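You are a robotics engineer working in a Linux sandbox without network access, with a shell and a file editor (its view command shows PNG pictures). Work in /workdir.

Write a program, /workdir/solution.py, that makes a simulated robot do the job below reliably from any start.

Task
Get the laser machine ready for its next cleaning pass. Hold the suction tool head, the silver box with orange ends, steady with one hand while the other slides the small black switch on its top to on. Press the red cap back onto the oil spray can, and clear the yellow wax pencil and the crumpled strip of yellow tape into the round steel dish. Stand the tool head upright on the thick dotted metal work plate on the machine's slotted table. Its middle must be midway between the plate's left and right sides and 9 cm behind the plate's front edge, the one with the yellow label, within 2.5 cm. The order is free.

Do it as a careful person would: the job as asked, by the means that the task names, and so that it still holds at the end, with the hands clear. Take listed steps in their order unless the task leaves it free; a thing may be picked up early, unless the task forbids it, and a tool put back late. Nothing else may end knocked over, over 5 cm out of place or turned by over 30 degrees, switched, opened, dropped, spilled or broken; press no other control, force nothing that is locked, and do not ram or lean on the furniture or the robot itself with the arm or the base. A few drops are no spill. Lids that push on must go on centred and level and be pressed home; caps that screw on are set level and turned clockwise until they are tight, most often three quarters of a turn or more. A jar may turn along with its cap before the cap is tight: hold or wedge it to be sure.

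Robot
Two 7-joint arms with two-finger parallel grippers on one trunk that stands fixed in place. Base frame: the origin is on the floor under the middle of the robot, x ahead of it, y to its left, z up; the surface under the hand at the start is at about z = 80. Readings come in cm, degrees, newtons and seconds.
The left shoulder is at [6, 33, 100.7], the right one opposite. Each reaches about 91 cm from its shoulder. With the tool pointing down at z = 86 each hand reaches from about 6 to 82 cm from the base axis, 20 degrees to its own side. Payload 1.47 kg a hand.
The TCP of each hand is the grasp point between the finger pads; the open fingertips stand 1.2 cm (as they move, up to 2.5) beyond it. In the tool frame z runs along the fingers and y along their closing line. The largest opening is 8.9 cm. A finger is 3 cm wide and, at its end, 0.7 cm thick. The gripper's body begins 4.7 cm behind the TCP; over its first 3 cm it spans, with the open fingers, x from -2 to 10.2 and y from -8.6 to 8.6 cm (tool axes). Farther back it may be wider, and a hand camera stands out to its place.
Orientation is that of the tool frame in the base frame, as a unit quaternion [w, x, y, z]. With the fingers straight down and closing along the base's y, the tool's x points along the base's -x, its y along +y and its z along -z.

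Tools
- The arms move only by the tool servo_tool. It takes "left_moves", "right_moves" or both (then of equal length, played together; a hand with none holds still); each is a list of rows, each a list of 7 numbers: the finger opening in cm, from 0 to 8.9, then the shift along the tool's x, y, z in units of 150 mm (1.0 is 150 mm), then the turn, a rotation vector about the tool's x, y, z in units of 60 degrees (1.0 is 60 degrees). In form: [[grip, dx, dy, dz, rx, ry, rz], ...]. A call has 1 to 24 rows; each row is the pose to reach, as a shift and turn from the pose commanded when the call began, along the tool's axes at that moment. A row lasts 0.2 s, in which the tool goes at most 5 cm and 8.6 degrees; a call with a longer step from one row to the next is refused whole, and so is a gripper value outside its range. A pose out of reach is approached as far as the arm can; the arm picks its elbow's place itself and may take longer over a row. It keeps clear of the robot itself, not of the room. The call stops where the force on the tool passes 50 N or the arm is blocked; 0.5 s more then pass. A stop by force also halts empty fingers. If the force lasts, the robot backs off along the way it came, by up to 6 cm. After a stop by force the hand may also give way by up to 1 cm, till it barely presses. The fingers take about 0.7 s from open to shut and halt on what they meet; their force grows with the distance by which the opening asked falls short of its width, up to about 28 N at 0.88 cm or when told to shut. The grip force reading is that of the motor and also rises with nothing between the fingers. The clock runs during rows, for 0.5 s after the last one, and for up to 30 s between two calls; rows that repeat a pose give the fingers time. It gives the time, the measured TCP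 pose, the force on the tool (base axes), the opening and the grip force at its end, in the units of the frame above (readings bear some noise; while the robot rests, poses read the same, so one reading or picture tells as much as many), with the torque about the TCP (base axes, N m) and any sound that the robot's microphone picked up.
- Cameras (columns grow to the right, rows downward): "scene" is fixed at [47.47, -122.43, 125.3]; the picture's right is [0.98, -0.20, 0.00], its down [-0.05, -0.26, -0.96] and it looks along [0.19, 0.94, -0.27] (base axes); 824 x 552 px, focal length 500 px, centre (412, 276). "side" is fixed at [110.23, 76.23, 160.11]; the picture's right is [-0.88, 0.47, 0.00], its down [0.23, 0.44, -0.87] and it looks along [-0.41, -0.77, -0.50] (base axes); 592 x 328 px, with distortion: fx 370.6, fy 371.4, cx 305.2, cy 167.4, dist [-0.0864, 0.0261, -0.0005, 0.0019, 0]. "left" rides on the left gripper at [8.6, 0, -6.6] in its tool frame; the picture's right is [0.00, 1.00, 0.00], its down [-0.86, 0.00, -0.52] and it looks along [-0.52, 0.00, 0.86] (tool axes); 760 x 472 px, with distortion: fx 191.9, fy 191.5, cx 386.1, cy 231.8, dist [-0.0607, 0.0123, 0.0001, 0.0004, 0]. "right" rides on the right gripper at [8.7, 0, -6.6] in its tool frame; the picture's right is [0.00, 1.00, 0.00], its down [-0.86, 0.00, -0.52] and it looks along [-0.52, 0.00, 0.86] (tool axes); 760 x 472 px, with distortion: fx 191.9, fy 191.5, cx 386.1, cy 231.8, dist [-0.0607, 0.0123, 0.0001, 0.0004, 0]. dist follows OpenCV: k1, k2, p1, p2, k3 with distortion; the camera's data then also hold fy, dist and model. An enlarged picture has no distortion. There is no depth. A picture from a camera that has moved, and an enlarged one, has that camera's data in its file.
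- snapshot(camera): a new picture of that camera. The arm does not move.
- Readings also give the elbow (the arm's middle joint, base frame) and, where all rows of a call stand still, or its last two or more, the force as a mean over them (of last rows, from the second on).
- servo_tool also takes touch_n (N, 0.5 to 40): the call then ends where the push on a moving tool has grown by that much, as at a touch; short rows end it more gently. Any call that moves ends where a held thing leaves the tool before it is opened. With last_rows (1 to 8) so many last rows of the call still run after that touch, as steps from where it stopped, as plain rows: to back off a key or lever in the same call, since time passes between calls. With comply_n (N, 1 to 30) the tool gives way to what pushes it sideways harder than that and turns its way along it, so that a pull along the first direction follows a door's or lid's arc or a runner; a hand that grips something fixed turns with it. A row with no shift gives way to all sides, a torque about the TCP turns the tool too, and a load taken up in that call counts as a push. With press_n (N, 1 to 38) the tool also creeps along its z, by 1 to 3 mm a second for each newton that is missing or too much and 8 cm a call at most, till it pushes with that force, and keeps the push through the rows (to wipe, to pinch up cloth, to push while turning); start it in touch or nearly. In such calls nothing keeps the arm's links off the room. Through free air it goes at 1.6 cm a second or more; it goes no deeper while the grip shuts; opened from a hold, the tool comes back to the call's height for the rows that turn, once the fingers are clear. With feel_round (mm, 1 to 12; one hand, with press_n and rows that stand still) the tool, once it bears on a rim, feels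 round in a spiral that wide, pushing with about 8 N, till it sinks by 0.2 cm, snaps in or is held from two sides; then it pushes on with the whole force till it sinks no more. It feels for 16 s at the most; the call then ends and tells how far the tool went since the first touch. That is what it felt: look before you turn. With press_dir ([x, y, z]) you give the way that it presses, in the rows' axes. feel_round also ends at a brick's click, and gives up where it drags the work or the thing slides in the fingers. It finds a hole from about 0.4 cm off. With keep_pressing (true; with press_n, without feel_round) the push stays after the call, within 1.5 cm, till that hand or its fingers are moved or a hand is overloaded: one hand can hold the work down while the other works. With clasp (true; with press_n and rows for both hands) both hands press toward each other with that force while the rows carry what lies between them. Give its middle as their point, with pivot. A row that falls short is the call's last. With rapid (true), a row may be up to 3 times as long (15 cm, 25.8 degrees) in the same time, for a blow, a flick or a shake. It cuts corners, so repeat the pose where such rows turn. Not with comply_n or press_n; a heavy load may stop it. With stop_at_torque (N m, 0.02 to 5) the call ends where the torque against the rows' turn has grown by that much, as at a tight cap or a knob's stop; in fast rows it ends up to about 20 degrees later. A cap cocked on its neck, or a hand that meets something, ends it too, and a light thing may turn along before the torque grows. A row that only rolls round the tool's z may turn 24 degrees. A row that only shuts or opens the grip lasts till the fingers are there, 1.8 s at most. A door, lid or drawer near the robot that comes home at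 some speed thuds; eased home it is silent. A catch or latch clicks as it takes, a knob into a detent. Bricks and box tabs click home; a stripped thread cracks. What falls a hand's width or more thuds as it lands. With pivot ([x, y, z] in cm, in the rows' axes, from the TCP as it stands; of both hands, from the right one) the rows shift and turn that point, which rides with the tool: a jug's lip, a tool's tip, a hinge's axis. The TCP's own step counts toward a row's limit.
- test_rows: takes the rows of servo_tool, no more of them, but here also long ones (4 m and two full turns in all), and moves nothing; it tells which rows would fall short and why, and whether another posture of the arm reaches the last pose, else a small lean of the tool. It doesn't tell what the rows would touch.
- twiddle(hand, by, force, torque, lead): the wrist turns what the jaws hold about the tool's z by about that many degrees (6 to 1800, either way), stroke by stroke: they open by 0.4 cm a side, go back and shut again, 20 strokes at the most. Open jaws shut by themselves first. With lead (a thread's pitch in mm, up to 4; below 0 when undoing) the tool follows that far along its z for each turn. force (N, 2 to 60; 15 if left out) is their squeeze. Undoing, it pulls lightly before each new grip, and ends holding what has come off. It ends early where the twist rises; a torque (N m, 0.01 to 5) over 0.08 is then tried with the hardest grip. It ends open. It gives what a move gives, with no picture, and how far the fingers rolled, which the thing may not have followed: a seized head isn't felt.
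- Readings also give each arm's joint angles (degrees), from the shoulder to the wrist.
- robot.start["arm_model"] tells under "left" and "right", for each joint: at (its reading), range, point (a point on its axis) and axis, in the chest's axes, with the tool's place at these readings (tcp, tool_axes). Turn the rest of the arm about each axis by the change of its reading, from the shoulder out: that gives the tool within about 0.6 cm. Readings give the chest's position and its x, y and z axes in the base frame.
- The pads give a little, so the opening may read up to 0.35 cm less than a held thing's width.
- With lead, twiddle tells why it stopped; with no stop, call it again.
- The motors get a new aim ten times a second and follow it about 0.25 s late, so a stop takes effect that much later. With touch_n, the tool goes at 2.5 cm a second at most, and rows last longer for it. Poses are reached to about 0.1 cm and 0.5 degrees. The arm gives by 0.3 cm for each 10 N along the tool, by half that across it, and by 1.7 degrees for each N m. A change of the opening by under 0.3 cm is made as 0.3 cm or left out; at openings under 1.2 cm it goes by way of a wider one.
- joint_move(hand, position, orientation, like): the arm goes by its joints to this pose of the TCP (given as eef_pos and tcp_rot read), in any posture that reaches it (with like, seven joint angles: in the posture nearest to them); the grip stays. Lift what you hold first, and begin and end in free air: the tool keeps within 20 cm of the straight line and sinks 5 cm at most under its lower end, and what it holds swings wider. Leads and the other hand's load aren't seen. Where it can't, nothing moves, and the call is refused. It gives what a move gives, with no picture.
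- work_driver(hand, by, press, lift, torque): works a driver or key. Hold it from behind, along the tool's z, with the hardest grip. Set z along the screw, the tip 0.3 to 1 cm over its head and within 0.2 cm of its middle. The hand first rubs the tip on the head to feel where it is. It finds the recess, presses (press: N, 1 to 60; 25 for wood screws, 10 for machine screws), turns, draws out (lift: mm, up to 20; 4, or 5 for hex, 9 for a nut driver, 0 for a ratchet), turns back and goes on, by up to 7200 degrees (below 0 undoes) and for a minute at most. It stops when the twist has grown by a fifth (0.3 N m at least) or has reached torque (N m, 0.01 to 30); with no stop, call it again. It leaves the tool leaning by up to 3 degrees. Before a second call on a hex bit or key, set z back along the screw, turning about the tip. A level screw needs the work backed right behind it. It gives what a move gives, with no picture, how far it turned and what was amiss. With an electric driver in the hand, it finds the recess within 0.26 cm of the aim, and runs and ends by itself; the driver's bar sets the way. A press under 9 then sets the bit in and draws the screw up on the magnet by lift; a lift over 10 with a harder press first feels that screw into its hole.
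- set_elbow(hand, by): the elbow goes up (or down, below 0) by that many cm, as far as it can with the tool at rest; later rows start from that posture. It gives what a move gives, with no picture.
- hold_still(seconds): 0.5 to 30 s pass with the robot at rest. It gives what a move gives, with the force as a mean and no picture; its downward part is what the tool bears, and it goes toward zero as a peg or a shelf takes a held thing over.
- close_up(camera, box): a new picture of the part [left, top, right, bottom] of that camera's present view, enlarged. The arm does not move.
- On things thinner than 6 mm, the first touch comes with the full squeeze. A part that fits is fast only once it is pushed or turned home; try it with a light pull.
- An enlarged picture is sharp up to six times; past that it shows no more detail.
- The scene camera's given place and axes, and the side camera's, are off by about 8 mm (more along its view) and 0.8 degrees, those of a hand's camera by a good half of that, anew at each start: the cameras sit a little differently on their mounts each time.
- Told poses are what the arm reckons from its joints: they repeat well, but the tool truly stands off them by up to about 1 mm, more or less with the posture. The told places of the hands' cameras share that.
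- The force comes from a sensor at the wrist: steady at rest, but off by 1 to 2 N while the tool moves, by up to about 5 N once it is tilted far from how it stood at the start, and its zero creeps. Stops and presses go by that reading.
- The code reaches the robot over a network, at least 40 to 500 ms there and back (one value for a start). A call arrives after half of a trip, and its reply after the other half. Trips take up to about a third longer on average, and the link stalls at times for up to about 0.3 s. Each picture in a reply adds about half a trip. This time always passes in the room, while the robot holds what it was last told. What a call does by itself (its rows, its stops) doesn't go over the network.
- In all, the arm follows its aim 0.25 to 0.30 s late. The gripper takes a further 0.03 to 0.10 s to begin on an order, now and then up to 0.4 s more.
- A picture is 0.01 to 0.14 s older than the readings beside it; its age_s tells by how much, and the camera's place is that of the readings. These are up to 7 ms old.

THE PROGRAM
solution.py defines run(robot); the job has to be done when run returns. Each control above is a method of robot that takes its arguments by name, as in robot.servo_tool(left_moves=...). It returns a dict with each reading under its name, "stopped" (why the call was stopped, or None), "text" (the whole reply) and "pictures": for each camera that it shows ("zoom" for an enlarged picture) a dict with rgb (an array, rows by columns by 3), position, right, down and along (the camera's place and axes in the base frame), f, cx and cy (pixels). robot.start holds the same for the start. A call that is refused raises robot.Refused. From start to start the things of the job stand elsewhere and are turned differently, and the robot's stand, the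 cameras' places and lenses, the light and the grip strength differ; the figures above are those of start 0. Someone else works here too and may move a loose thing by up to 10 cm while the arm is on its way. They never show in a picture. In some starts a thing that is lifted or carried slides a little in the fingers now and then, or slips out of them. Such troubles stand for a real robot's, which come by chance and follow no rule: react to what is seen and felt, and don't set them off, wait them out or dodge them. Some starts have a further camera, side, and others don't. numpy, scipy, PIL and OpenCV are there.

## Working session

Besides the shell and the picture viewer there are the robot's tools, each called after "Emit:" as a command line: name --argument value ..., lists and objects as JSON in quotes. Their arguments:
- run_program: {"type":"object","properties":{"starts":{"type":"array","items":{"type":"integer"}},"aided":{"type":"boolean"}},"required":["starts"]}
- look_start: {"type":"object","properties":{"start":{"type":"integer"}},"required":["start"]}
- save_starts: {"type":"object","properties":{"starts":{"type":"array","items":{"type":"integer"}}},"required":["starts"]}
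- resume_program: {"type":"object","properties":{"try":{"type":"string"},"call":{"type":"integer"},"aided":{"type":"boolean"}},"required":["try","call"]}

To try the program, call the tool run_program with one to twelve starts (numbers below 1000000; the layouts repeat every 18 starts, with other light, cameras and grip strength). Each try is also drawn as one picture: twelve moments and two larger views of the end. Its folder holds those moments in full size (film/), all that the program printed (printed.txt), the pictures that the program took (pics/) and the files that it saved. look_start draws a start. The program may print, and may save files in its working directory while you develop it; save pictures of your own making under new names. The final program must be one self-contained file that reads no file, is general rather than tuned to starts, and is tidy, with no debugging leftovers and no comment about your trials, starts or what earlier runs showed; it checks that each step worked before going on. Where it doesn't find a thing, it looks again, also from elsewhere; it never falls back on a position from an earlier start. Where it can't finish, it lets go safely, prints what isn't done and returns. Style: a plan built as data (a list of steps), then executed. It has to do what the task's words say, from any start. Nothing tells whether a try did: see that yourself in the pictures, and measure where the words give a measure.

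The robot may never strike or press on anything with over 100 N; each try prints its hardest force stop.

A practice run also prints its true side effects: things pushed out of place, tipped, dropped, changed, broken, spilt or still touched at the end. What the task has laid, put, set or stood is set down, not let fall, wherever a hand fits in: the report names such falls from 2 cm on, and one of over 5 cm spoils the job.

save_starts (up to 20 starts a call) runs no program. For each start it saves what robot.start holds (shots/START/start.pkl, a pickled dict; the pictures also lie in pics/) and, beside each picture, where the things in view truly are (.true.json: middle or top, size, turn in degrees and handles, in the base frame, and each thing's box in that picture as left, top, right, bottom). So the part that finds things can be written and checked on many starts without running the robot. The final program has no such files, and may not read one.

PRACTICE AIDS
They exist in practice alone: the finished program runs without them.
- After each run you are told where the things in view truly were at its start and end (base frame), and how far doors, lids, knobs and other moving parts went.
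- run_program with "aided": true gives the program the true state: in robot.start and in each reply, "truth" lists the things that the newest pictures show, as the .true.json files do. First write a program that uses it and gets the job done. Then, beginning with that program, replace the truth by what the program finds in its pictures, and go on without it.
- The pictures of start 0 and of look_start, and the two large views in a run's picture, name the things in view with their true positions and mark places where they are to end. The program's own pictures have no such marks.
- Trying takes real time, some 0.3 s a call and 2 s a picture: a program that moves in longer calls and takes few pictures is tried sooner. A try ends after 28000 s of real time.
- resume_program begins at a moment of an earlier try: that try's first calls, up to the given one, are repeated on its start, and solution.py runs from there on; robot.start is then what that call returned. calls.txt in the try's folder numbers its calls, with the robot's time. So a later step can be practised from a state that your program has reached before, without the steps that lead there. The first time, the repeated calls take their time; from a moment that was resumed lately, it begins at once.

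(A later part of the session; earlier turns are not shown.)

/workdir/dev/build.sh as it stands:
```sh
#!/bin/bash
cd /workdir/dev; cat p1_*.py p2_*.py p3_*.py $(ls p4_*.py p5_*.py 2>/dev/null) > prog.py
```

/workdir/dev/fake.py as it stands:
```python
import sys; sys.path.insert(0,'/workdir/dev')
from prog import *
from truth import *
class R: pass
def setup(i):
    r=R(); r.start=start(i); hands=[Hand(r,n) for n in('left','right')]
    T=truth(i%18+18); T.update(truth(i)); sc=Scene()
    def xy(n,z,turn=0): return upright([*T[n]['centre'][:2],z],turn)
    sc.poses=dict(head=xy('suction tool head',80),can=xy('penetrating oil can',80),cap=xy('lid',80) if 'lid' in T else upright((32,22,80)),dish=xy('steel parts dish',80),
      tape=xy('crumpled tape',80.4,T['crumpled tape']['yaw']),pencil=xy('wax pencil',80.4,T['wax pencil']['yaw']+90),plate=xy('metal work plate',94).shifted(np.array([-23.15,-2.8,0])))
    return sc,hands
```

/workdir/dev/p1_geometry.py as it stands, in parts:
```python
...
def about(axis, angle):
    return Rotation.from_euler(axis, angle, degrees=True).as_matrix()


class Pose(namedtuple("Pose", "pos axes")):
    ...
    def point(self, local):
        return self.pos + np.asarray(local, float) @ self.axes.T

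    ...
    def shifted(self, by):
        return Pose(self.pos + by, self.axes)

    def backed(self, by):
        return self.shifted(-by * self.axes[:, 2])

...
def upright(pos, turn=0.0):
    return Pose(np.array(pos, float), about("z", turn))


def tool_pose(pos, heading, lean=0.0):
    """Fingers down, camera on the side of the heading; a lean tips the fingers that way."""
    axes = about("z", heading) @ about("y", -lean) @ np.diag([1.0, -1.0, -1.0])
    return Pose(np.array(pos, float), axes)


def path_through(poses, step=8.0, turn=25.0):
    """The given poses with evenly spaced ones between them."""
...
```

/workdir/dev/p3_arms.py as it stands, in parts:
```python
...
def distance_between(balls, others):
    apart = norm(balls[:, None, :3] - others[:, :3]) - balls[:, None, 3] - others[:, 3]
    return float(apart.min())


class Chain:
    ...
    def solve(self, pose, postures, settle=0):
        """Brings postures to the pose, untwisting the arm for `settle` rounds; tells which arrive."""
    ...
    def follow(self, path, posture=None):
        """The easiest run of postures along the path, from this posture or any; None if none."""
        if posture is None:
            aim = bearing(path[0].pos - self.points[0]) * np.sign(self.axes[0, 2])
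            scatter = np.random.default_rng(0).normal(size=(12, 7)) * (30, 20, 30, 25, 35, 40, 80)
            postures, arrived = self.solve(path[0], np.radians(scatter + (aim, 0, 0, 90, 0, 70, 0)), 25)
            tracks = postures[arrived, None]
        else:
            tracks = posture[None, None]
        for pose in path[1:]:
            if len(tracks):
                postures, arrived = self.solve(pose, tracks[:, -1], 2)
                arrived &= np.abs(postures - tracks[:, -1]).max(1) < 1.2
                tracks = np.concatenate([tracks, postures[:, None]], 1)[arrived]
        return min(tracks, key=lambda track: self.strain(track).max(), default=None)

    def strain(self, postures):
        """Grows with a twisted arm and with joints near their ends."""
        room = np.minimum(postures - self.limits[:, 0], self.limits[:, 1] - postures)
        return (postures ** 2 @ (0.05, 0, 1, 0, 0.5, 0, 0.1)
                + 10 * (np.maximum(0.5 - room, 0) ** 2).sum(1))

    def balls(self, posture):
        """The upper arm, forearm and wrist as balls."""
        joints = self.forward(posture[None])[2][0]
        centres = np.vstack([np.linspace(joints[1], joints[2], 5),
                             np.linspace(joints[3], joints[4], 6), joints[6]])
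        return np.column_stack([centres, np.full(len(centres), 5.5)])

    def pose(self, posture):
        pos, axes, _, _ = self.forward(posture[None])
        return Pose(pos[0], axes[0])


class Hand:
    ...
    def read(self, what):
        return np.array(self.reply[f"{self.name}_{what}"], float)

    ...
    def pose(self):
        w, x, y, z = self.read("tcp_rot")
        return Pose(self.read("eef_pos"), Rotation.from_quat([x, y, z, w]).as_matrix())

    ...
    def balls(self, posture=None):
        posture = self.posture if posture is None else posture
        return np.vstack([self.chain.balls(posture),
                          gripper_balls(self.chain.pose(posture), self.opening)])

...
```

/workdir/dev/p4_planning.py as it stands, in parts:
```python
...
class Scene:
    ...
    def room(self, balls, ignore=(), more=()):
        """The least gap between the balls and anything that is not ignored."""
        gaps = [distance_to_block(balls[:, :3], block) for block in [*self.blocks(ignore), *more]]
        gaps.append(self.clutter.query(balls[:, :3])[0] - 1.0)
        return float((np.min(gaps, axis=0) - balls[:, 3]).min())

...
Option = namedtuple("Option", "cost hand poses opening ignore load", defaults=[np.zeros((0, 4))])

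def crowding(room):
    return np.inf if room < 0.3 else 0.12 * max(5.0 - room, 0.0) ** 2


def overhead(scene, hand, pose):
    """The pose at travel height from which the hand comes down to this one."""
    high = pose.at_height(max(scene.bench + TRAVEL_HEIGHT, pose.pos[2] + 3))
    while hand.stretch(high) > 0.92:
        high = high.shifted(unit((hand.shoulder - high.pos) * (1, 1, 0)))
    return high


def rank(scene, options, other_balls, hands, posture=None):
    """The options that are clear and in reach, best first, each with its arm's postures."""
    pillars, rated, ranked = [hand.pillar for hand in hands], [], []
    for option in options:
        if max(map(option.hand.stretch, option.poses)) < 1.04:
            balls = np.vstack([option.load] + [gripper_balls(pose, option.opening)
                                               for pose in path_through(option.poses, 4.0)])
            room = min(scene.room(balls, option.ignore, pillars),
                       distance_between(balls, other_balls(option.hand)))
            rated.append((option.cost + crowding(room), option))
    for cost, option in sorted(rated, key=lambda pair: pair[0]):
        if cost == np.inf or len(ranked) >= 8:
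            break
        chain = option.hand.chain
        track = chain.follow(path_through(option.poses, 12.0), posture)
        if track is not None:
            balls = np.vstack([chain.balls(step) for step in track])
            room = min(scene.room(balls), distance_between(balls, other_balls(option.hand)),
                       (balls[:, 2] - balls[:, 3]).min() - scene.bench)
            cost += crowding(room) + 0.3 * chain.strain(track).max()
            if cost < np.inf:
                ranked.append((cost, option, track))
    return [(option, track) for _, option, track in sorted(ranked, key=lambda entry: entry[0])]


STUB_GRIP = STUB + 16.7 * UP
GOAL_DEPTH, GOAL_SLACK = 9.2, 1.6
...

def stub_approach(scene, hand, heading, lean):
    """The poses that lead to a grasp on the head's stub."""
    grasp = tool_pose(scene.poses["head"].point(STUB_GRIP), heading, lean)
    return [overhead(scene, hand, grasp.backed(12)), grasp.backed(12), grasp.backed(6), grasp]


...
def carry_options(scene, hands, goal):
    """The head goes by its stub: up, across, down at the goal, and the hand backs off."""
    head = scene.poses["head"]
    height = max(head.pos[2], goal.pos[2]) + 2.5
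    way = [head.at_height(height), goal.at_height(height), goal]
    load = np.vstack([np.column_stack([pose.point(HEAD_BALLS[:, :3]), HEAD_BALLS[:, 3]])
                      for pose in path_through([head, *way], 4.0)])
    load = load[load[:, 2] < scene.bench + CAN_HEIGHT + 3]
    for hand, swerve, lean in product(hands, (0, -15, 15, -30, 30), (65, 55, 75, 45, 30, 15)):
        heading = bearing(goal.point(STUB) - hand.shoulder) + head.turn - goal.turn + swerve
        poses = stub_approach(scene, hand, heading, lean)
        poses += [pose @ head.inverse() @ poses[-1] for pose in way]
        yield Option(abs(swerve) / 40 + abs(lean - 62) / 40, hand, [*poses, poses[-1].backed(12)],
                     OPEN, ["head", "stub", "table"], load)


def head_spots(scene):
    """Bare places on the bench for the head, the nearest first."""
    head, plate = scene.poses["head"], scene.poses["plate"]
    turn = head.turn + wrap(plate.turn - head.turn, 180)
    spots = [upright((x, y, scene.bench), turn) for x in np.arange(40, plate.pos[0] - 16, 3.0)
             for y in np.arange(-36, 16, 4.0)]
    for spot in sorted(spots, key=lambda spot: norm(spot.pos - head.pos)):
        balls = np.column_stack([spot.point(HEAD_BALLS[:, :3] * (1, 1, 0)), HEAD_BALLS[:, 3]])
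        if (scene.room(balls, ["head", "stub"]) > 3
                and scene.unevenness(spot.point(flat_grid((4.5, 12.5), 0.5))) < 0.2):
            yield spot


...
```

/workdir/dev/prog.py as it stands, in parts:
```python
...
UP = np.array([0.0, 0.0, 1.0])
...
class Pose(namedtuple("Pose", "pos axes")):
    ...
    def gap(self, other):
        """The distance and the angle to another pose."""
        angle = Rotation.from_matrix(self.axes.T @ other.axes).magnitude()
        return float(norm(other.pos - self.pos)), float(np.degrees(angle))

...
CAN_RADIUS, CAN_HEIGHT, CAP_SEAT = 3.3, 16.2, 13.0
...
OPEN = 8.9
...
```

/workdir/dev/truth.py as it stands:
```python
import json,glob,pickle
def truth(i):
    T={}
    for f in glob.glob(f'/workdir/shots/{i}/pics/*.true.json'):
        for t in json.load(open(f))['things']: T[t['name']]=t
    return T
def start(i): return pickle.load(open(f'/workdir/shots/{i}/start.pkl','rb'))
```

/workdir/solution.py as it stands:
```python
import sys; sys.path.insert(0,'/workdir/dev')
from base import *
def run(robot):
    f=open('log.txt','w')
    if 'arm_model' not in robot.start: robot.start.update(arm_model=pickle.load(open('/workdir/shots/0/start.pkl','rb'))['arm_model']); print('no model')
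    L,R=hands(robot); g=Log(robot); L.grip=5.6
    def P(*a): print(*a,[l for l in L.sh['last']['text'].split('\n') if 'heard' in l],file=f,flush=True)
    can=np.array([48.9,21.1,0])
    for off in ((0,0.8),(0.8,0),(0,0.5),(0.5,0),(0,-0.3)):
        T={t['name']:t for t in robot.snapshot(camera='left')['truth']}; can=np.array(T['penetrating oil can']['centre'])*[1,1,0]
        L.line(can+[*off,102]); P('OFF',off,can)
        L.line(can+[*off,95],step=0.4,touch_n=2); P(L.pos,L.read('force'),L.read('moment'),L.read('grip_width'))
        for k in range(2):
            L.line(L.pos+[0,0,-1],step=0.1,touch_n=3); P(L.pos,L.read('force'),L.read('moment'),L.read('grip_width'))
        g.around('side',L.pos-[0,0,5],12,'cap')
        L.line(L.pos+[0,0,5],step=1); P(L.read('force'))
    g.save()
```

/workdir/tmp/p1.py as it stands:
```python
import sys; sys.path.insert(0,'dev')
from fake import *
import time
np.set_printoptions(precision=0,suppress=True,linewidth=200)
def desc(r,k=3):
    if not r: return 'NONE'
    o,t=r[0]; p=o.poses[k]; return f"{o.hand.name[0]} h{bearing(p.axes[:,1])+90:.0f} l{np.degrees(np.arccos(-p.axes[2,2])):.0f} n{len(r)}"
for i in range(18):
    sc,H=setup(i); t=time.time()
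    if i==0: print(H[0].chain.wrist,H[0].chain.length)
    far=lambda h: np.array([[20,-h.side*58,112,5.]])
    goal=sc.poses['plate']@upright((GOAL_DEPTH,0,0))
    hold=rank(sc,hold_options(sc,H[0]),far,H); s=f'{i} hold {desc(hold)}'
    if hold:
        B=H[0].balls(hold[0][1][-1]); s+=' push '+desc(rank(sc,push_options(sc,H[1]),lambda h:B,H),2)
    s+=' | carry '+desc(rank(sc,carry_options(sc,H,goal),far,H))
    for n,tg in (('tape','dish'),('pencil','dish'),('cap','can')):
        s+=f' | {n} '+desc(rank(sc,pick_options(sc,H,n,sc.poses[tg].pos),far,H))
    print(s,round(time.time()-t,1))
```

```bash
cd /workdir; python3 - <<'E'
s=open('/workdir/dev/p4_planning.py').read()
s=s.replace('''        """The least gap between the balls and anything that is not ignored."""
''','''        """The gap between the balls and each thing that is not ignored."""
''').replace("return float((np.min(gaps, axis=0) - balls[:, 3]).min())","return (np.array(gaps) - balls[:, 3]).min(1)")
s=s.replace('''def crowding(room):
    return np.inf if room < 0.3 else 0.12 * max(5.0 - room, 0.0) ** 2
''','''def crowding(*gaps):
    return sum(np.inf if gap < 0.3 else 0.12 * max(5.0 - gap, 0.0) ** 2 for gap in gaps)
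''')
s=s.replace('''            room = min(scene.room(balls, option.ignore, pillars),
                       distance_between(balls, other_balls(option.hand)))
            rated.append((option.cost + crowding(room), option))
''','''            cost = crowding(*scene.room(balls, option.ignore, pillars),
                            distance_between(balls, other_balls(option.hand)))
            rated.append((option.cost + cost, option))
''')
s=s.replace('''            room = min(scene.room(balls), distance_between(balls, other_balls(option.hand)),
                       (balls[:, 2] - balls[:, 3]).min() - scene.bench)
            cost += crowding(room) + 0.3 * chain.strain(track).max()
''','''            cost += 0.3 * chain.strain(track).max() + crowding(
                *scene.room(balls), distance_between(balls, other_balls(option.hand)),
                (balls[:, 2] - balls[:, 3]).min() - scene.bench)
''')
s=s.replace('''                      for pose in path_through([head, *way], 4.0)])
    load = load[load[:, 2] < scene.bench + CAN_HEIGHT + 3]
''','''                      for pose in path_through([head.shifted(2 * UP), *way], 4.0)])
''').replace('''["head", "stub"]) > 3''','''["head", "stub"]).min() > 3''')
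open('/workdir/dev/p4_planning.py','w').write(s)
E
bash dev/build.sh; cat > tmp/p2.py <<'E'
import sys; sys.path.insert(0,'dev')
from fake import *
np.set_printoptions(precision=0,suppress=True,linewidth=200)
for i in (0,6,17):
    sc,H=setup(i); goal=sc.poses['plate']@upright((GOAL_DEPTH,0,0))
    for o in list(carry_options(sc,H[1:],goal))[:5]:
        tr=o.hand.chain.follow(path_through(o.poses,12.)); p=o.poses[3]
        print(i,round(np.degrees(np.arccos(-p.axes[2,2]))),round(max(map(o.hand.stretch,o.poses)),2),None if tr is None else (np.degrees(tr[0]),np.degrees(tr[2]),np.degrees(tr[-2]),round(o.hand.chain.strain(tr).max(),1)))
E
python3 tmp/p2.py
```

```text
0 65 0.91 None
0 55 0.96 (array([  4., -51.,  14., 160.,  -1.,  16.,  14.]), array([-13., -28.,  29., 164.,  -3., -13.,  19.]), array([  0.,  46.,   9.,  56., -11.,  24.,   6.]), np.float64(1.1))
0 75 0.87 (array([-22., -72.,  53., 162., 106.,  15., -59.]), array([-47., -83.,  85., 160., 152.,  33., -75.]), array([-128.,  -96.,   65.,   88.,  144.,   54.,  -43.]), np.float64(6.7))
0 45 1.01 None
0 30 1.1 None
6 65 0.85 None
6 55 0.9 (array([  5., -46.,  35., 150.,  -7.,  21.,  39.]), array([-22., -35.,  58., 154., -17.,  -3.,  53.]), array([  1.,  33.,  11.,  76., -14.,  17.,   9.]), np.float64(2.1))
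6 75 0.82 (array([ 72., -13.,   2., 147.,  84., -61., -48.]), array([ 65.,  12.,  -4., 152.,  57., -65., -13.]), array([  9.,  35.,   0.,  88.,   1., -18.,  -1.]), np.float64(1.2))
6 45 0.95 (array([ 29., -32.,  12., 140., -28.,  36.,  50.]), array([ 13., -19.,  22., 144., -43.,  17.,  65.]), array([ 9., 37.,  0., 62., -0., 36.,  0.]), np.float64(1.1))
6 30 1.04 None
17 65 0.85 None
17 55 0.9 None
17 75 0.82 None
17 45 0.95 (array([ 16., -65.,  -0., 159.,  -8.,  41.,  10.]), array([ 12., -49.,   1., 170.,  -7.,  15.,  10.]), array([10., 37., -1., 62.,  1., 35., -0.]), np.float64(0.9))
17 30 1.04 None
```

```bash
cd /workdir; python3 - <<'E'
s=open('/workdir/dev/p4_planning.py').read()
s=s.replace('''def stub_approach(scene, hand, heading, lean):
    """The poses that lead to a grasp on the head's stub."""
    grasp = tool_pose(scene.poses["head"].point(STUB_GRIP), heading, lean)
    return [overhead(scene, hand, grasp.backed(12)), grasp.backed(12), grasp.backed(6), grasp]
''','''def stub_approach(scene, hand, heading, lean, back=9.0):
    """The poses that lead to a grasp on the head's stub, from above and from behind."""
    grasp = tool_pose(scene.poses["head"].point(STUB_GRIP), heading, lean)
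    hover, near = (grasp.shifted(about("z", heading) @ by)
                   for by in ((-back, 0, 10), (-0.6 * back, 0, 5.5)))
    return [overhead(scene, hand, hover), hover, near, grasp]
''')
s=s.replace('''    for hand, swerve, lean in product(hands, (0, -15, 15, -30, 30), (65, 55, 75, 45, 30, 15)):
''','''    for hand, swerve, lean, back in product(hands, (0, -15, 15, -30, 30),
                                            (65, 55, 75, 45, 30, 15), (9, 5)):
''').replace("poses = stub_approach(scene, hand, heading, lean)\n        poses +=","poses = stub_approach(scene, hand, heading, lean, back)\n        poses +=")
s=s.replace('''        yield Option(abs(swerve) / 40 + abs(lean - 62) / 40, hand, [*poses, poses[-1].backed(12)],
                     OPEN, ["head", "stub", "table"], load)''','''        yield Option(abs(swerve) / 40 + abs(lean - 62) / 40 - back / 20, hand,
                     [*poses, poses[-1].backed(12)], OPEN, ["head", "stub", "table"], load)''')
open('/workdir/dev/p4_planning.py','w').write(s)
E
bash dev/build.sh; python3 tmp/p1.py
```

```text
24.684912287088775 72.48267550619782
0 hold l h-48 l60 n8 push r h0 l0 n3 | carry r h5 l55 n8 | tape r h-4 l0 n8 | pencil r h28 l0 n8 | cap l h-40 l0 n8 2.6
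1 hold l h-45 l75 n8 push r h0 l0 n6 | carry r h9 l55 n8 | tape r h242 l0 n8 | pencil l h171 l0 n8 | cap l h20 l0 n8 2.3
2 hold l h-35 l60 n8 push r h0 l0 n6 | carry r h5 l75 n8 | tape r h42 l0 n6 | pencil l h179 l0 n8 | cap l h20 l0 n8 2.8
3 hold l h-24 l60 n8 push r h0 l0 n3 | carry r h9 l55 n8 | tape l h-85 l0 n8 | pencil l h250 l0 n8 | cap l h140 l0 n5 2.5
4 hold l h-49 l60 n8 push r h0 l0 n3 | carry r h9 l55 n8 | tape r h70 l0 n8 | pencil l h183 l0 n8 | cap l h-60 l0 n8 2.5
5 hold l h-52 l60 n8 push r h0 l0 n5 | carry r h6 l75 n8 | tape r h33 l0 n8 | pencil l h-89 l0 n6 | cap l h-40 l0 n8 2.1
6 hold l h-40 l75 n8 push r h0 l0 n6 | carry r h9 l75 n8 | tape l h35 l0 n8 | pencil l h257 l0 n8 | cap l h-20 l0 n8 2.2
7 hold l h-45 l75 n8 push r h0 l0 n4 | carry r h16 l55 n8 | tape l h-74 l0 n8 | pencil l h-88 l0 n8 | cap l h-20 l0 n8 2.7
8 hold l h-31 l75 n8 push r h0 l0 n5 | carry r h22 l75 n8 | tape r h-64 l0 n8 | pencil l h269 l0 n8 | cap l h260 l0 n7 2.3
9 hold l h-36 l60 n8 push r h0 l0 n6 | carry r h22 l75 n8 | tape r h-57 l0 n8 | pencil l h205 l0 n8 | cap l h240 l0 n5 2.6
10 hold l h-48 l60 n8 push r h0 l0 n6 | carry r h16 l55 n8 | tape l h231 l0 n8 | pencil l h177 l0 n8 | cap l h120 l0 n7 2.4
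11 hold l h-41 l45 n8 push r h0 l0 n6 | carry r h2 l75 n8 | tape r h14 l0 n8 | pencil r h-62 l0 n8 | cap r h100 l0 n8 2.4
12 hold l h-59 l60 n8 push r h0 l0 n4 | carry r h-13 l75 n1 | tape r h150 l0 n5 | pencil l h-36 l0 n8 | cap l h20 l0 n8 2.8
13 hold l h-42 l75 n8 push r h0 l0 n6 | carry r h5 l75 n8 | tape l h-43 l0 n8 | pencil l h-48 l0 n8 | cap l h0 l0 n8 1.9
14 hold l h-46 l75 n8 push r h0 l0 n4 | carry r h22 l65 n8 | tape l h17 l0 n8 | pencil l h-85 l0 n8 | cap l h140 l0 n3 2.1
15 hold l h-46 l45 n8 push r h0 l0 n6 | carry r h6 l55 n8 | tape r h-74 l0 n8 | pencil l h20 l0 n8 | cap r h100 l0 n8 2.8
16 hold l h-52 l60 n8 push r h0 l0 n3 | carry r h5 l55 n8 | tape r h-83 l0 n8 | pencil r h-18 l0 n6 | cap l h20 l0 n8 2.4
17 hold l h-54 l60 n8 push r h0 l0 n3 | carry r h9 l55 n8 | tape r h70 l25 n4 | pencil l h-41 l0 n8 | cap l h-40 l0 n8 2.3
```

```bash
cd /workdir; cat > tmp/p2.py <<'E'
import sys; sys.path.insert(0,'dev')
from fake import *
np.set_printoptions(precision=0,suppress=True,linewidth=200)
for i in (0,6):
    sc,H=setup(i); goal=sc.poses['plate']@upright((GOAL_DEPTH,0,0))
    o=list(carry_options(sc,H[1:],goal))[0]; c=o.hand.chain; path=path_through(o.poses,12.)
    q=c.follow(path[:1])
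    for p in path:
        q,ok=c.solve(p,q,2); print(i,p.pos,np.degrees(q[0]),ok,np.round(c.pose(q[0]).gap(p),2).tolist())
E
python3 tmp/p2.py; python3 - <<'E'
import pickle,glob
print(open('/workdir/runs/005_start0/printed.txt').read()[:3000]); print(glob.glob('/workdir/runs/005_start0/*'))
E
```

```text
0 [ 46. -22. 111.] [  1. -50.  15. 166. -13.  -1.  25.] [ True] [0.0, 0.01]
0 [ 46. -22. 107.] [ -5. -46.  21. 171. -11. -11.  27.] [ True] [0.01, 0.04]
0 [ 49. -22. 102.] [-23. -31.  40. 168.  -4. -28.  24.] [ True] [0.0, 0.0]
0 [ 55. -21.  97.] [-76. -10.  97. 159.  14. -43.   6.] [ True] [0.0, 0.01]
0 [ 55. -21. 105.] [-29. -23.  43. 157.  -3. -24.  19.] [ True] [0.01, 0.02]
0 [ 55. -21. 113.] [-11. -29.  22. 149. -11.  -7.  22.] [ True] [0.0, 0.0]
0 [ 66. -23. 113.] [-51.  -8.  59. 129.   1. -10.   7.] [ True] [0.01, 0.02]
0 [ 78. -24. 113.] [-162.  -17.  169.  103.    4.   -5.    0.] [ True] [0.0, 0.01]
0 [ 90. -25. 113.] [-167.  -43.  170.   63.   19.   10.  -13.] [ True] [0.0, 0.0]
0 [ 90. -25. 111.] [-159.  -46.  157.   63.   45.   10.  -30.] [ True] [0.0, 0.0]
0 [ 79. -26. 116.] [-136.  -23.  139.   93.   60.    7.  -46.] [ True] [0.0, 0.0]
6 [ 42.  -7. 111.] [ -1. -49.  39. 155. -21.   7.  54.] [ True] [0.01, 0.02]
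6 [ 42.  -7. 107.] [ -7. -49.  46. 160. -21.  -0.  58.] [ True] [0.0, 0.0]
6 [ 46.  -6. 102.] [-27. -47.  63. 158. -20. -13.  62.] [ True] [0.0, 0.0]
6 [51. -5. 97.] [-54. -49.  85. 151. -16. -26.  66.] [ True] [0.0, 0.0]
6 [ 51.  -5. 105.] [-38. -40.  66. 148. -23. -13.  60.] [ True] [0.0, 0.0]
6 [ 51.  -5. 113.] [-20. -34.  48. 141. -25.   2.  53.] [ True] [0.0, 0.0]
6 [ 59.  -9. 113.] [-42. -22.  59. 132. -29.  -5.  48.] [ True] [0.0, 0.0]
6 [ 68. -13. 113.] [-88. -12.  99. 119. -29.  -7.  41.] [ True] [0.0, 0.0]
6 [ 76. -17. 113.] [-152.  -17.  162.  104.  -16.   -5.   21.] [ True] [0.0, 0.0]
6 [ 85. -20. 113.] [-161.  -32.  170.   81.   24.    3.  -19.] [False] [0.15, 0.14]
6 [ 85. -20. 111.] [-156.  -34.  165.   80.   43.    2.  -35.] [ True] [0.0, 0.0]
6 [ 79. -21. 113.] [-140.  -25.  149.   92.   63.    4.  -50.] [ True] [0.01, 0.01]
6 [ 74. -22. 116.] [-111.  -20.  117.  102.   73.    8.  -57.] [ True] [0.0, 0.0]

['/workdir/runs/005_start0/log.txt', '/workdir/runs/005_start0/film', '/workdir/runs/005_start0/calls.txt', '/workdir/runs/005_start0/solution.py', '/workdir/runs/005_start0/pics.pkl', '/workdir/runs/005_start0/printed.txt', '/workdir/runs/005_start0/pics', '/workdir/runs/005_start0/film.png']
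```

```bash
cd /workdir; sed -i 's/postures, arrived = self.solve(pose, tracks\[:, -1\], 2)/postures, arrived = self.solve(pose, tracks[:, -1], 10)/' dev/p3_arms.py; bash dev/build.sh; python3 tmp/p1.py | cut -c1-150; cat runs/005_start0/solution.py | head -60; cat runs/005_start0/log.txt | cut -c1-200 | head -50
```

```text
24.684912287088775 72.48267550619782
0 hold l h-48 l60 n8 push r h0 l0 n3 | carry r h5 l55 n8 | tape r h-4 l0 n8 | pencil r h28 l0 n8 | cap l h-40 l0 n8 3.7
1 hold l h-45 l75 n8 push r h0 l0 n6 | carry r h9 l55 n8 | tape r h242 l0 n8 | pencil l h171 l0 n8 | cap l h20 l0 n8 3.3
2 hold l h-35 l60 n8 push r h0 l0 n6 | carry r h5 l75 n8 | tape r h42 l0 n6 | pencil l h179 l0 n8 | cap l h20 l0 n8 3.5
3 hold l h-24 l60 n8 push r h0 l0 n3 | carry r h9 l55 n8 | tape l h-85 l0 n8 | pencil l h250 l0 n8 | cap l h220 l0 n4 3.5
4 hold l h-49 l60 n8 push r h0 l0 n3 | carry r h9 l55 n8 | tape r h70 l0 n8 | pencil l h183 l0 n8 | cap l h-60 l0 n8 3.6
5 hold l h-52 l60 n8 push r h0 l0 n5 | carry r h6 l75 n8 | tape r h33 l0 n8 | pencil l h-89 l0 n4 | cap l h-40 l0 n8 2.9
6 hold l h-40 l75 n8 push r h0 l0 n6 | carry r h9 l75 n8 | tape l h35 l0 n8 | pencil l h257 l0 n8 | cap l h-20 l0 n8 3.2
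7 hold l h-45 l75 n8 push r h0 l0 n3 | carry r h16 l55 n8 | tape l h-74 l0 n8 | pencil l h-88 l0 n8 | cap l h-20 l0 n8 3.7
8 hold l h-31 l75 n8 push r h0 l0 n5 | carry r h22 l75 n8 | tape r h-64 l0 n8 | pencil l h269 l0 n8 | cap l h220 l0 n3 3.6
9 hold l h-36 l60 n8 push r h0 l0 n6 | carry r h22 l75 n8 | tape r h-57 l0 n8 | pencil l h205 l0 n8 | cap l h200 l0 n2 3.5
10 hold l h-48 l60 n8 push r h0 l0 n6 | carry r h16 l55 n8 | tape l h231 l0 n8 | pencil l h177 l0 n8 | cap l h200 l0 n4 3.8
11 hold l h-41 l45 n8 push r h0 l0 n6 | carry r h2 l75 n8 | tape r h14 l0 n8 | pencil r h-62 l0 n8 | cap r h100 l0 n8 3.5
12 hold l h-59 l60 n8 push r h0 l0 n4 | carry NONE | tape r h150 l0 n5 | pencil l h-36 l0 n8 | cap l h20 l0 n8 3.7
13 hold l h-42 l75 n8 push r h0 l0 n6 | carry r h5 l75 n8 | tape l h-43 l0 n8 | pencil l h-48 l0 n8 | cap l h0 l0 n8 2.7
14 hold l h-46 l75 n8 push r h0 l0 n4 | carry r h22 l55 n8 | tape l h17 l0 n8 | pencil l h-85 l0 n8 | cap l h220 l0 n1 3.0
15 hold l h-46 l45 n8 push r h0 l0 n6 | carry r h6 l55 n8 | tape r h-74 l0 n8 | pencil l h20 l0 n6 | cap r h100 l0 n8 4.0
16 hold l h-52 l60 n8 push r h0 l0 n3 | carry r h5 l55 n8 | tape r h-83 l0 n8 | pencil r h-18 l0 n2 | cap l h20 l0 n8 3.6
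17 hold l h-54 l60 n8 push r h0 l0 n3 | carry r h9 l55 n8 | tape r h70 l25 n4 | pencil l h-41 l0 n8 | cap l h-40 l0 n8 2.9
import sys; sys.path.insert(0,'/workdir/dev')
from base import *
def run(robot):
    L,R=hands(robot); g=Log(robot); f=open('log.txt','w')
    def P(*a): print(*a,[l for l in L.sh['last']['text'].split('\n') if 'heard' in l],file=f,flush=True)
    T={t['name']:t for t in robot.start['truth']}
    R.line([30,-35,120],tool_frame(90))
    can=np.array(T['penetrating oil can']['centre']); cap=np.array([32,14.2,82.3]); dish=np.array(T['steel parts dish']['centre'])
    g.shot('left','cal')
    L.line([38,14,112],tool_frame(-90)); g.shot('left','cal')
    for p,hd,lean in ((can+[-12,0,20],0,40),(can+[-3,0,18],0,25),(can+[0,-12,14],70,50),(can+[0,0,16],-30,0)):
        L.line(p,tool_frame(hd,lean)); g.shot('left','cal'); g.around('left',can+[0,0,4],10,'can')
    F=tool_frame(-90)
    L.line(cap+[0,0,22],F); g.around('left',cap,10,'cap')
    L.line(cap+[0,0,8],F); g.around('left',cap,8,'cap')
    L.line([*cap[:2],83.6],F,step=1.5,touch_n=4); P(L); g.around('left',cap,6,'cap')
    L.line(grip=6.8);P(L);L.line(grip=6.2); P(L); L.line(grip=5.8); P(L)
    L.line([*cap[:2],104]); P(L); g.around('left',L.pos,6,'cap')
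    L.line([*can[:2],102]); g.around('left',L.pos,8,'cap'); g.around('side',L.pos-[0,0,5],12,'cap')
    L.line([*can[:2],93],step=0.4,touch_n=2); P(L); g.around('side',L.pos-[0,0,5],12,'cap')
    for k in range(16):
        L.line(L.pos+[0,0,-0.15]); P(L.pos,L.read('force'),L.read('grip_width'))
        if L.read('force')[2]>30: break
    g.around('side',L.pos-[0,0,5],12,'cap')
    L.line(L.pos+[0,0,0.5]);P(L);L.line(L.pos+[0,0,0.5]);P(L);L.line(L.pos+[0,0,-0.5]);P(L)
    L.line(grip=8.9); L.line(L.pos+[0,0,10]); g.around('left',can+[0,0,8],8,'cap');g.around('side',can+[0,0,8],12,'cap')
    L.line([30,35,120])
    for name,dy,off in (('wax pencil',90,2),('crumpled tape',0,-2)):
        c=np.array(T[name]['centre']); hd=(T[name]['yaw']+dy+90)%180-90; F=tool_frame(hd)
        R.line(c+[0,0,25],F,grip=3.5); g.around('right',c,12,'strip');R.line(c+[0,0,9],F); g.around('right',c,10,'strip')
        R.line(c+[0,0,3.5]); R.line(c+[0,0,1],step=0.3,touch_n=2); P(R); R.line(R.pos+[0,0,0.15]); R.line(grip=0); P(R)
        R.line(R.pos+[0,0,10]);P(R); g.around('right',R.pos,10,'strip')
        R.line(dish+[0,off,14],tool_frame(0)); g.around('right',dish,12,'strip')
        R.line(dish+[0,off,3]); R.line(dish+[0,off,-1],step=0.3,touch_n=2); P(R)
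        R.line(R.pos+[0,0,0.2],grip=2.2); R.line(R.pos+[0,0,20]); g.around('right',dish,12,'strip')
    g.save()
left p[32.08 14.17 83.62] q[ -0.7 -19.1  38.5 156.4  18.7  40.4 -68.5] el[  0.28  29.71 129.69] F[ 0.2 -0.2  0.1] M[0.04 0.   0.  ] w8.87 gf0.0 stop=None []
left p[32.05 14.15 83.61] q[ -0.6 -19.2  38.5 156.5  18.7  40.4 -68.5] el[  0.28  29.71 129.69] F[ 0.  -0.1  0. ] M[ 0.02 -0.01  0.  ] w6.8 gf0.1 stop=None []
left p[32.05 14.15 83.63] q[ -0.6 -19.2  38.5 156.5  18.7  40.4 -68.5] el[  0.28  29.71 129.69] F[-0.2  0.2  0.3] M[ 0.   -0.02  0.01] w6.39 gf5.1 stop=None []
left p[32.05 14.15 83.66] q[ -0.6 -19.2  38.4 156.4  18.7  40.5 -68.5] el[  0.28  29.71 129.69] F[0.1 0.1 0.8] M[0.   0.04 0.  ] w6.19 gf10.5 stop=None []
left p[ 31.94  14.28 103.89] q[ -0.5 -36.   27.3 133.1  16.1  80.4 -70.9] el[ -7.4   30.5  127.11] F[ 0.2  0.1 -0.3] M[-0.01  0.01  0.  ] w6.19 gf10.8 stop=None []
left p[48.86 21.1  96.71] q[ -8.3  -4.9  23.  122.    2.4  62.6 -76.6] el[  8.58  31.3  130.3 ] F[ 0.7 -0.1  0. ] M[-0.01 -0.02  0.  ] w6.6 gf18.2 stop=stopped in row 16 (left hand): the force on the 
[48.87 21.09 96.7 ] [0.  0.  1.9] 6.6 []
[48.89 21.09 96.69] [-1.1  0.3  5.8] 6.6 []
[48.89 21.08 96.69] [0.  0.2 6.9] 6.6 []
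[48.94 21.09 96.67] [-0.9  0.4 10.5] 6.6 []
[48.95 21.07 96.56] [-1.4  0.6 10.8] 6.6 ['heard: snap']
[48.96 21.07 96.56] [-2.   0.7 12.3] 6.6 []
[48.94 21.07 96.43] [-3.3  0.9 13.9] 6.6 []
[48.97 21.06 96.4 ] [-4.   1.3 15. ] 6.6 []
[48.97 21.06 96.19] [-3.   1.  13.7] 6.6 []
[49.03 21.04 96.11] [-3.9  1.1 15.1] 6.6 []
[48.98 21.04 95.91] [-3.2  0.5 14.3] 6.6 []
[48.98 21.   95.74] [-3.4  0.7 13. ] 6.6 []
[48.99 21.   95.66] [-3.1 -0.2 15.3] 6.6 []
[48.97 21.   95.45] [-1.8  0.4 13.9] 6.6 []
[48.99 21.01 95.22] [-3.4 -0.9 13.1] 6.6 []
[48.98 21.   95.16] [-2.3  0.3 14.5] 6.6 []
left p[48.96 21.   95.17] q[ -8.   -4.1  23.1 124.    2.1  59.4 -76.3] el[  8.99  31.31 130.31] F[ 1.6 -0.5  6.2] M[ 0.   -0.07 -0.01] w6.6 gf18.4 stop=None []
left p[48.84 21.03 95.17] q[ -8.   -4.1  23.  123.8   2.1  59.9 -76.3] el[  8.99  31.31 130.31] F[ 0.7 -0.1 -1.4] M[ 0.   -0.15  0.  ] w6.6 gf18.3 stop=None []
left p[48.84 21.02 95.17] q[ -8.   -4.   23.  123.7   2.   60.  -76.2] el[  8.99  31.41 130.31] F[-2.7  0.6  6.7] M[0.03 0.12 0.01] w6.6 gf19.1 stop=None []
right p[ 29.61 -37.82  82.44] q[  4.6 -34.4 -20.7 172.  -16.9  42.1 -27.9] el[ -6.32 -35.91 127.6 ] F[ 0.  -0.2  1.4] M[0.01 0.07 0.  ] w3.47 gf0.1 stop=stopped in row 7 (right hand): the force on the
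right p[ 29.65 -37.82  82.52] q[  4.6 -34.7 -20.7 172.  -16.9  42.3 -28. ] el[ -6.5  -35.9  127.59] F[ 0.3 -0.1  0. ] M[0.01 0.05 0.  ] w0.85 gf27.8 stop=None []
right p[ 29.63 -37.73  92.52] q[  5.5 -48.5 -15.8 161.4 -12.5  66.6 -28.1] el[-12.39 -36.2  123.92] F[ 0.5 -0.4 -0.1] M[0.05 0.07 0.01] w0.85 gf28.0 stop=None []
right p[27.94 -2.23 84.28] q[ 16.4  -7.1  38.5 145.8   6.5  40.   49.6] el[  5.5  -29.71 130.29] F[ 0.4 -1.   0.6] M[0.02 0.04 0.01] w0.82 gf28.7 stop=stopped in row 5 (right hand): the force on the t
right p[ 36.18 -50.25  82.4 ] q[  1.6  -9.8 -32.3 152.8  -9.1  35.8 -18.6] el[  5.4  -35.81 130.3 ] F[ 0.4 -0.2  0.3] M[0.02 0.06 0.  ] w3.43 gf0.1 stop=stopped in row 7 (right hand): the force on the
right p[ 36.15 -50.25  82.51] q[  1.5 -10.1 -32.3 152.7  -9.3  36.  -18.5] el[  5.29 -35.79 130.3 ] F[ 0.1 -0.4  0. ] M[ 0.05  0.02 -0.01] w1.39 gf27.9 stop=None []
right p[ 36.08 -50.28  92.52] q[ -0.9 -23.8 -27.3 144.9 -12.9  57.1 -14.8] el[ -1.59 -35.31 129.4 ] F[ 0.2 -0.1 -0.1] M[ 0.    0.04 -0.01] w1.39 gf28.2 stop=None []
right p[27.96 -6.09 85.46] q[ 23.6 -15.1  27.8 151.4  10.5  41.9  42.7] el[  2.18 -32.   130.21] F[-0.4  0.1  0.6] M[0.07 0.06 0.01] w1.39 gf27.7 stop=stopped in row 2 (right hand): the force on the t
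```

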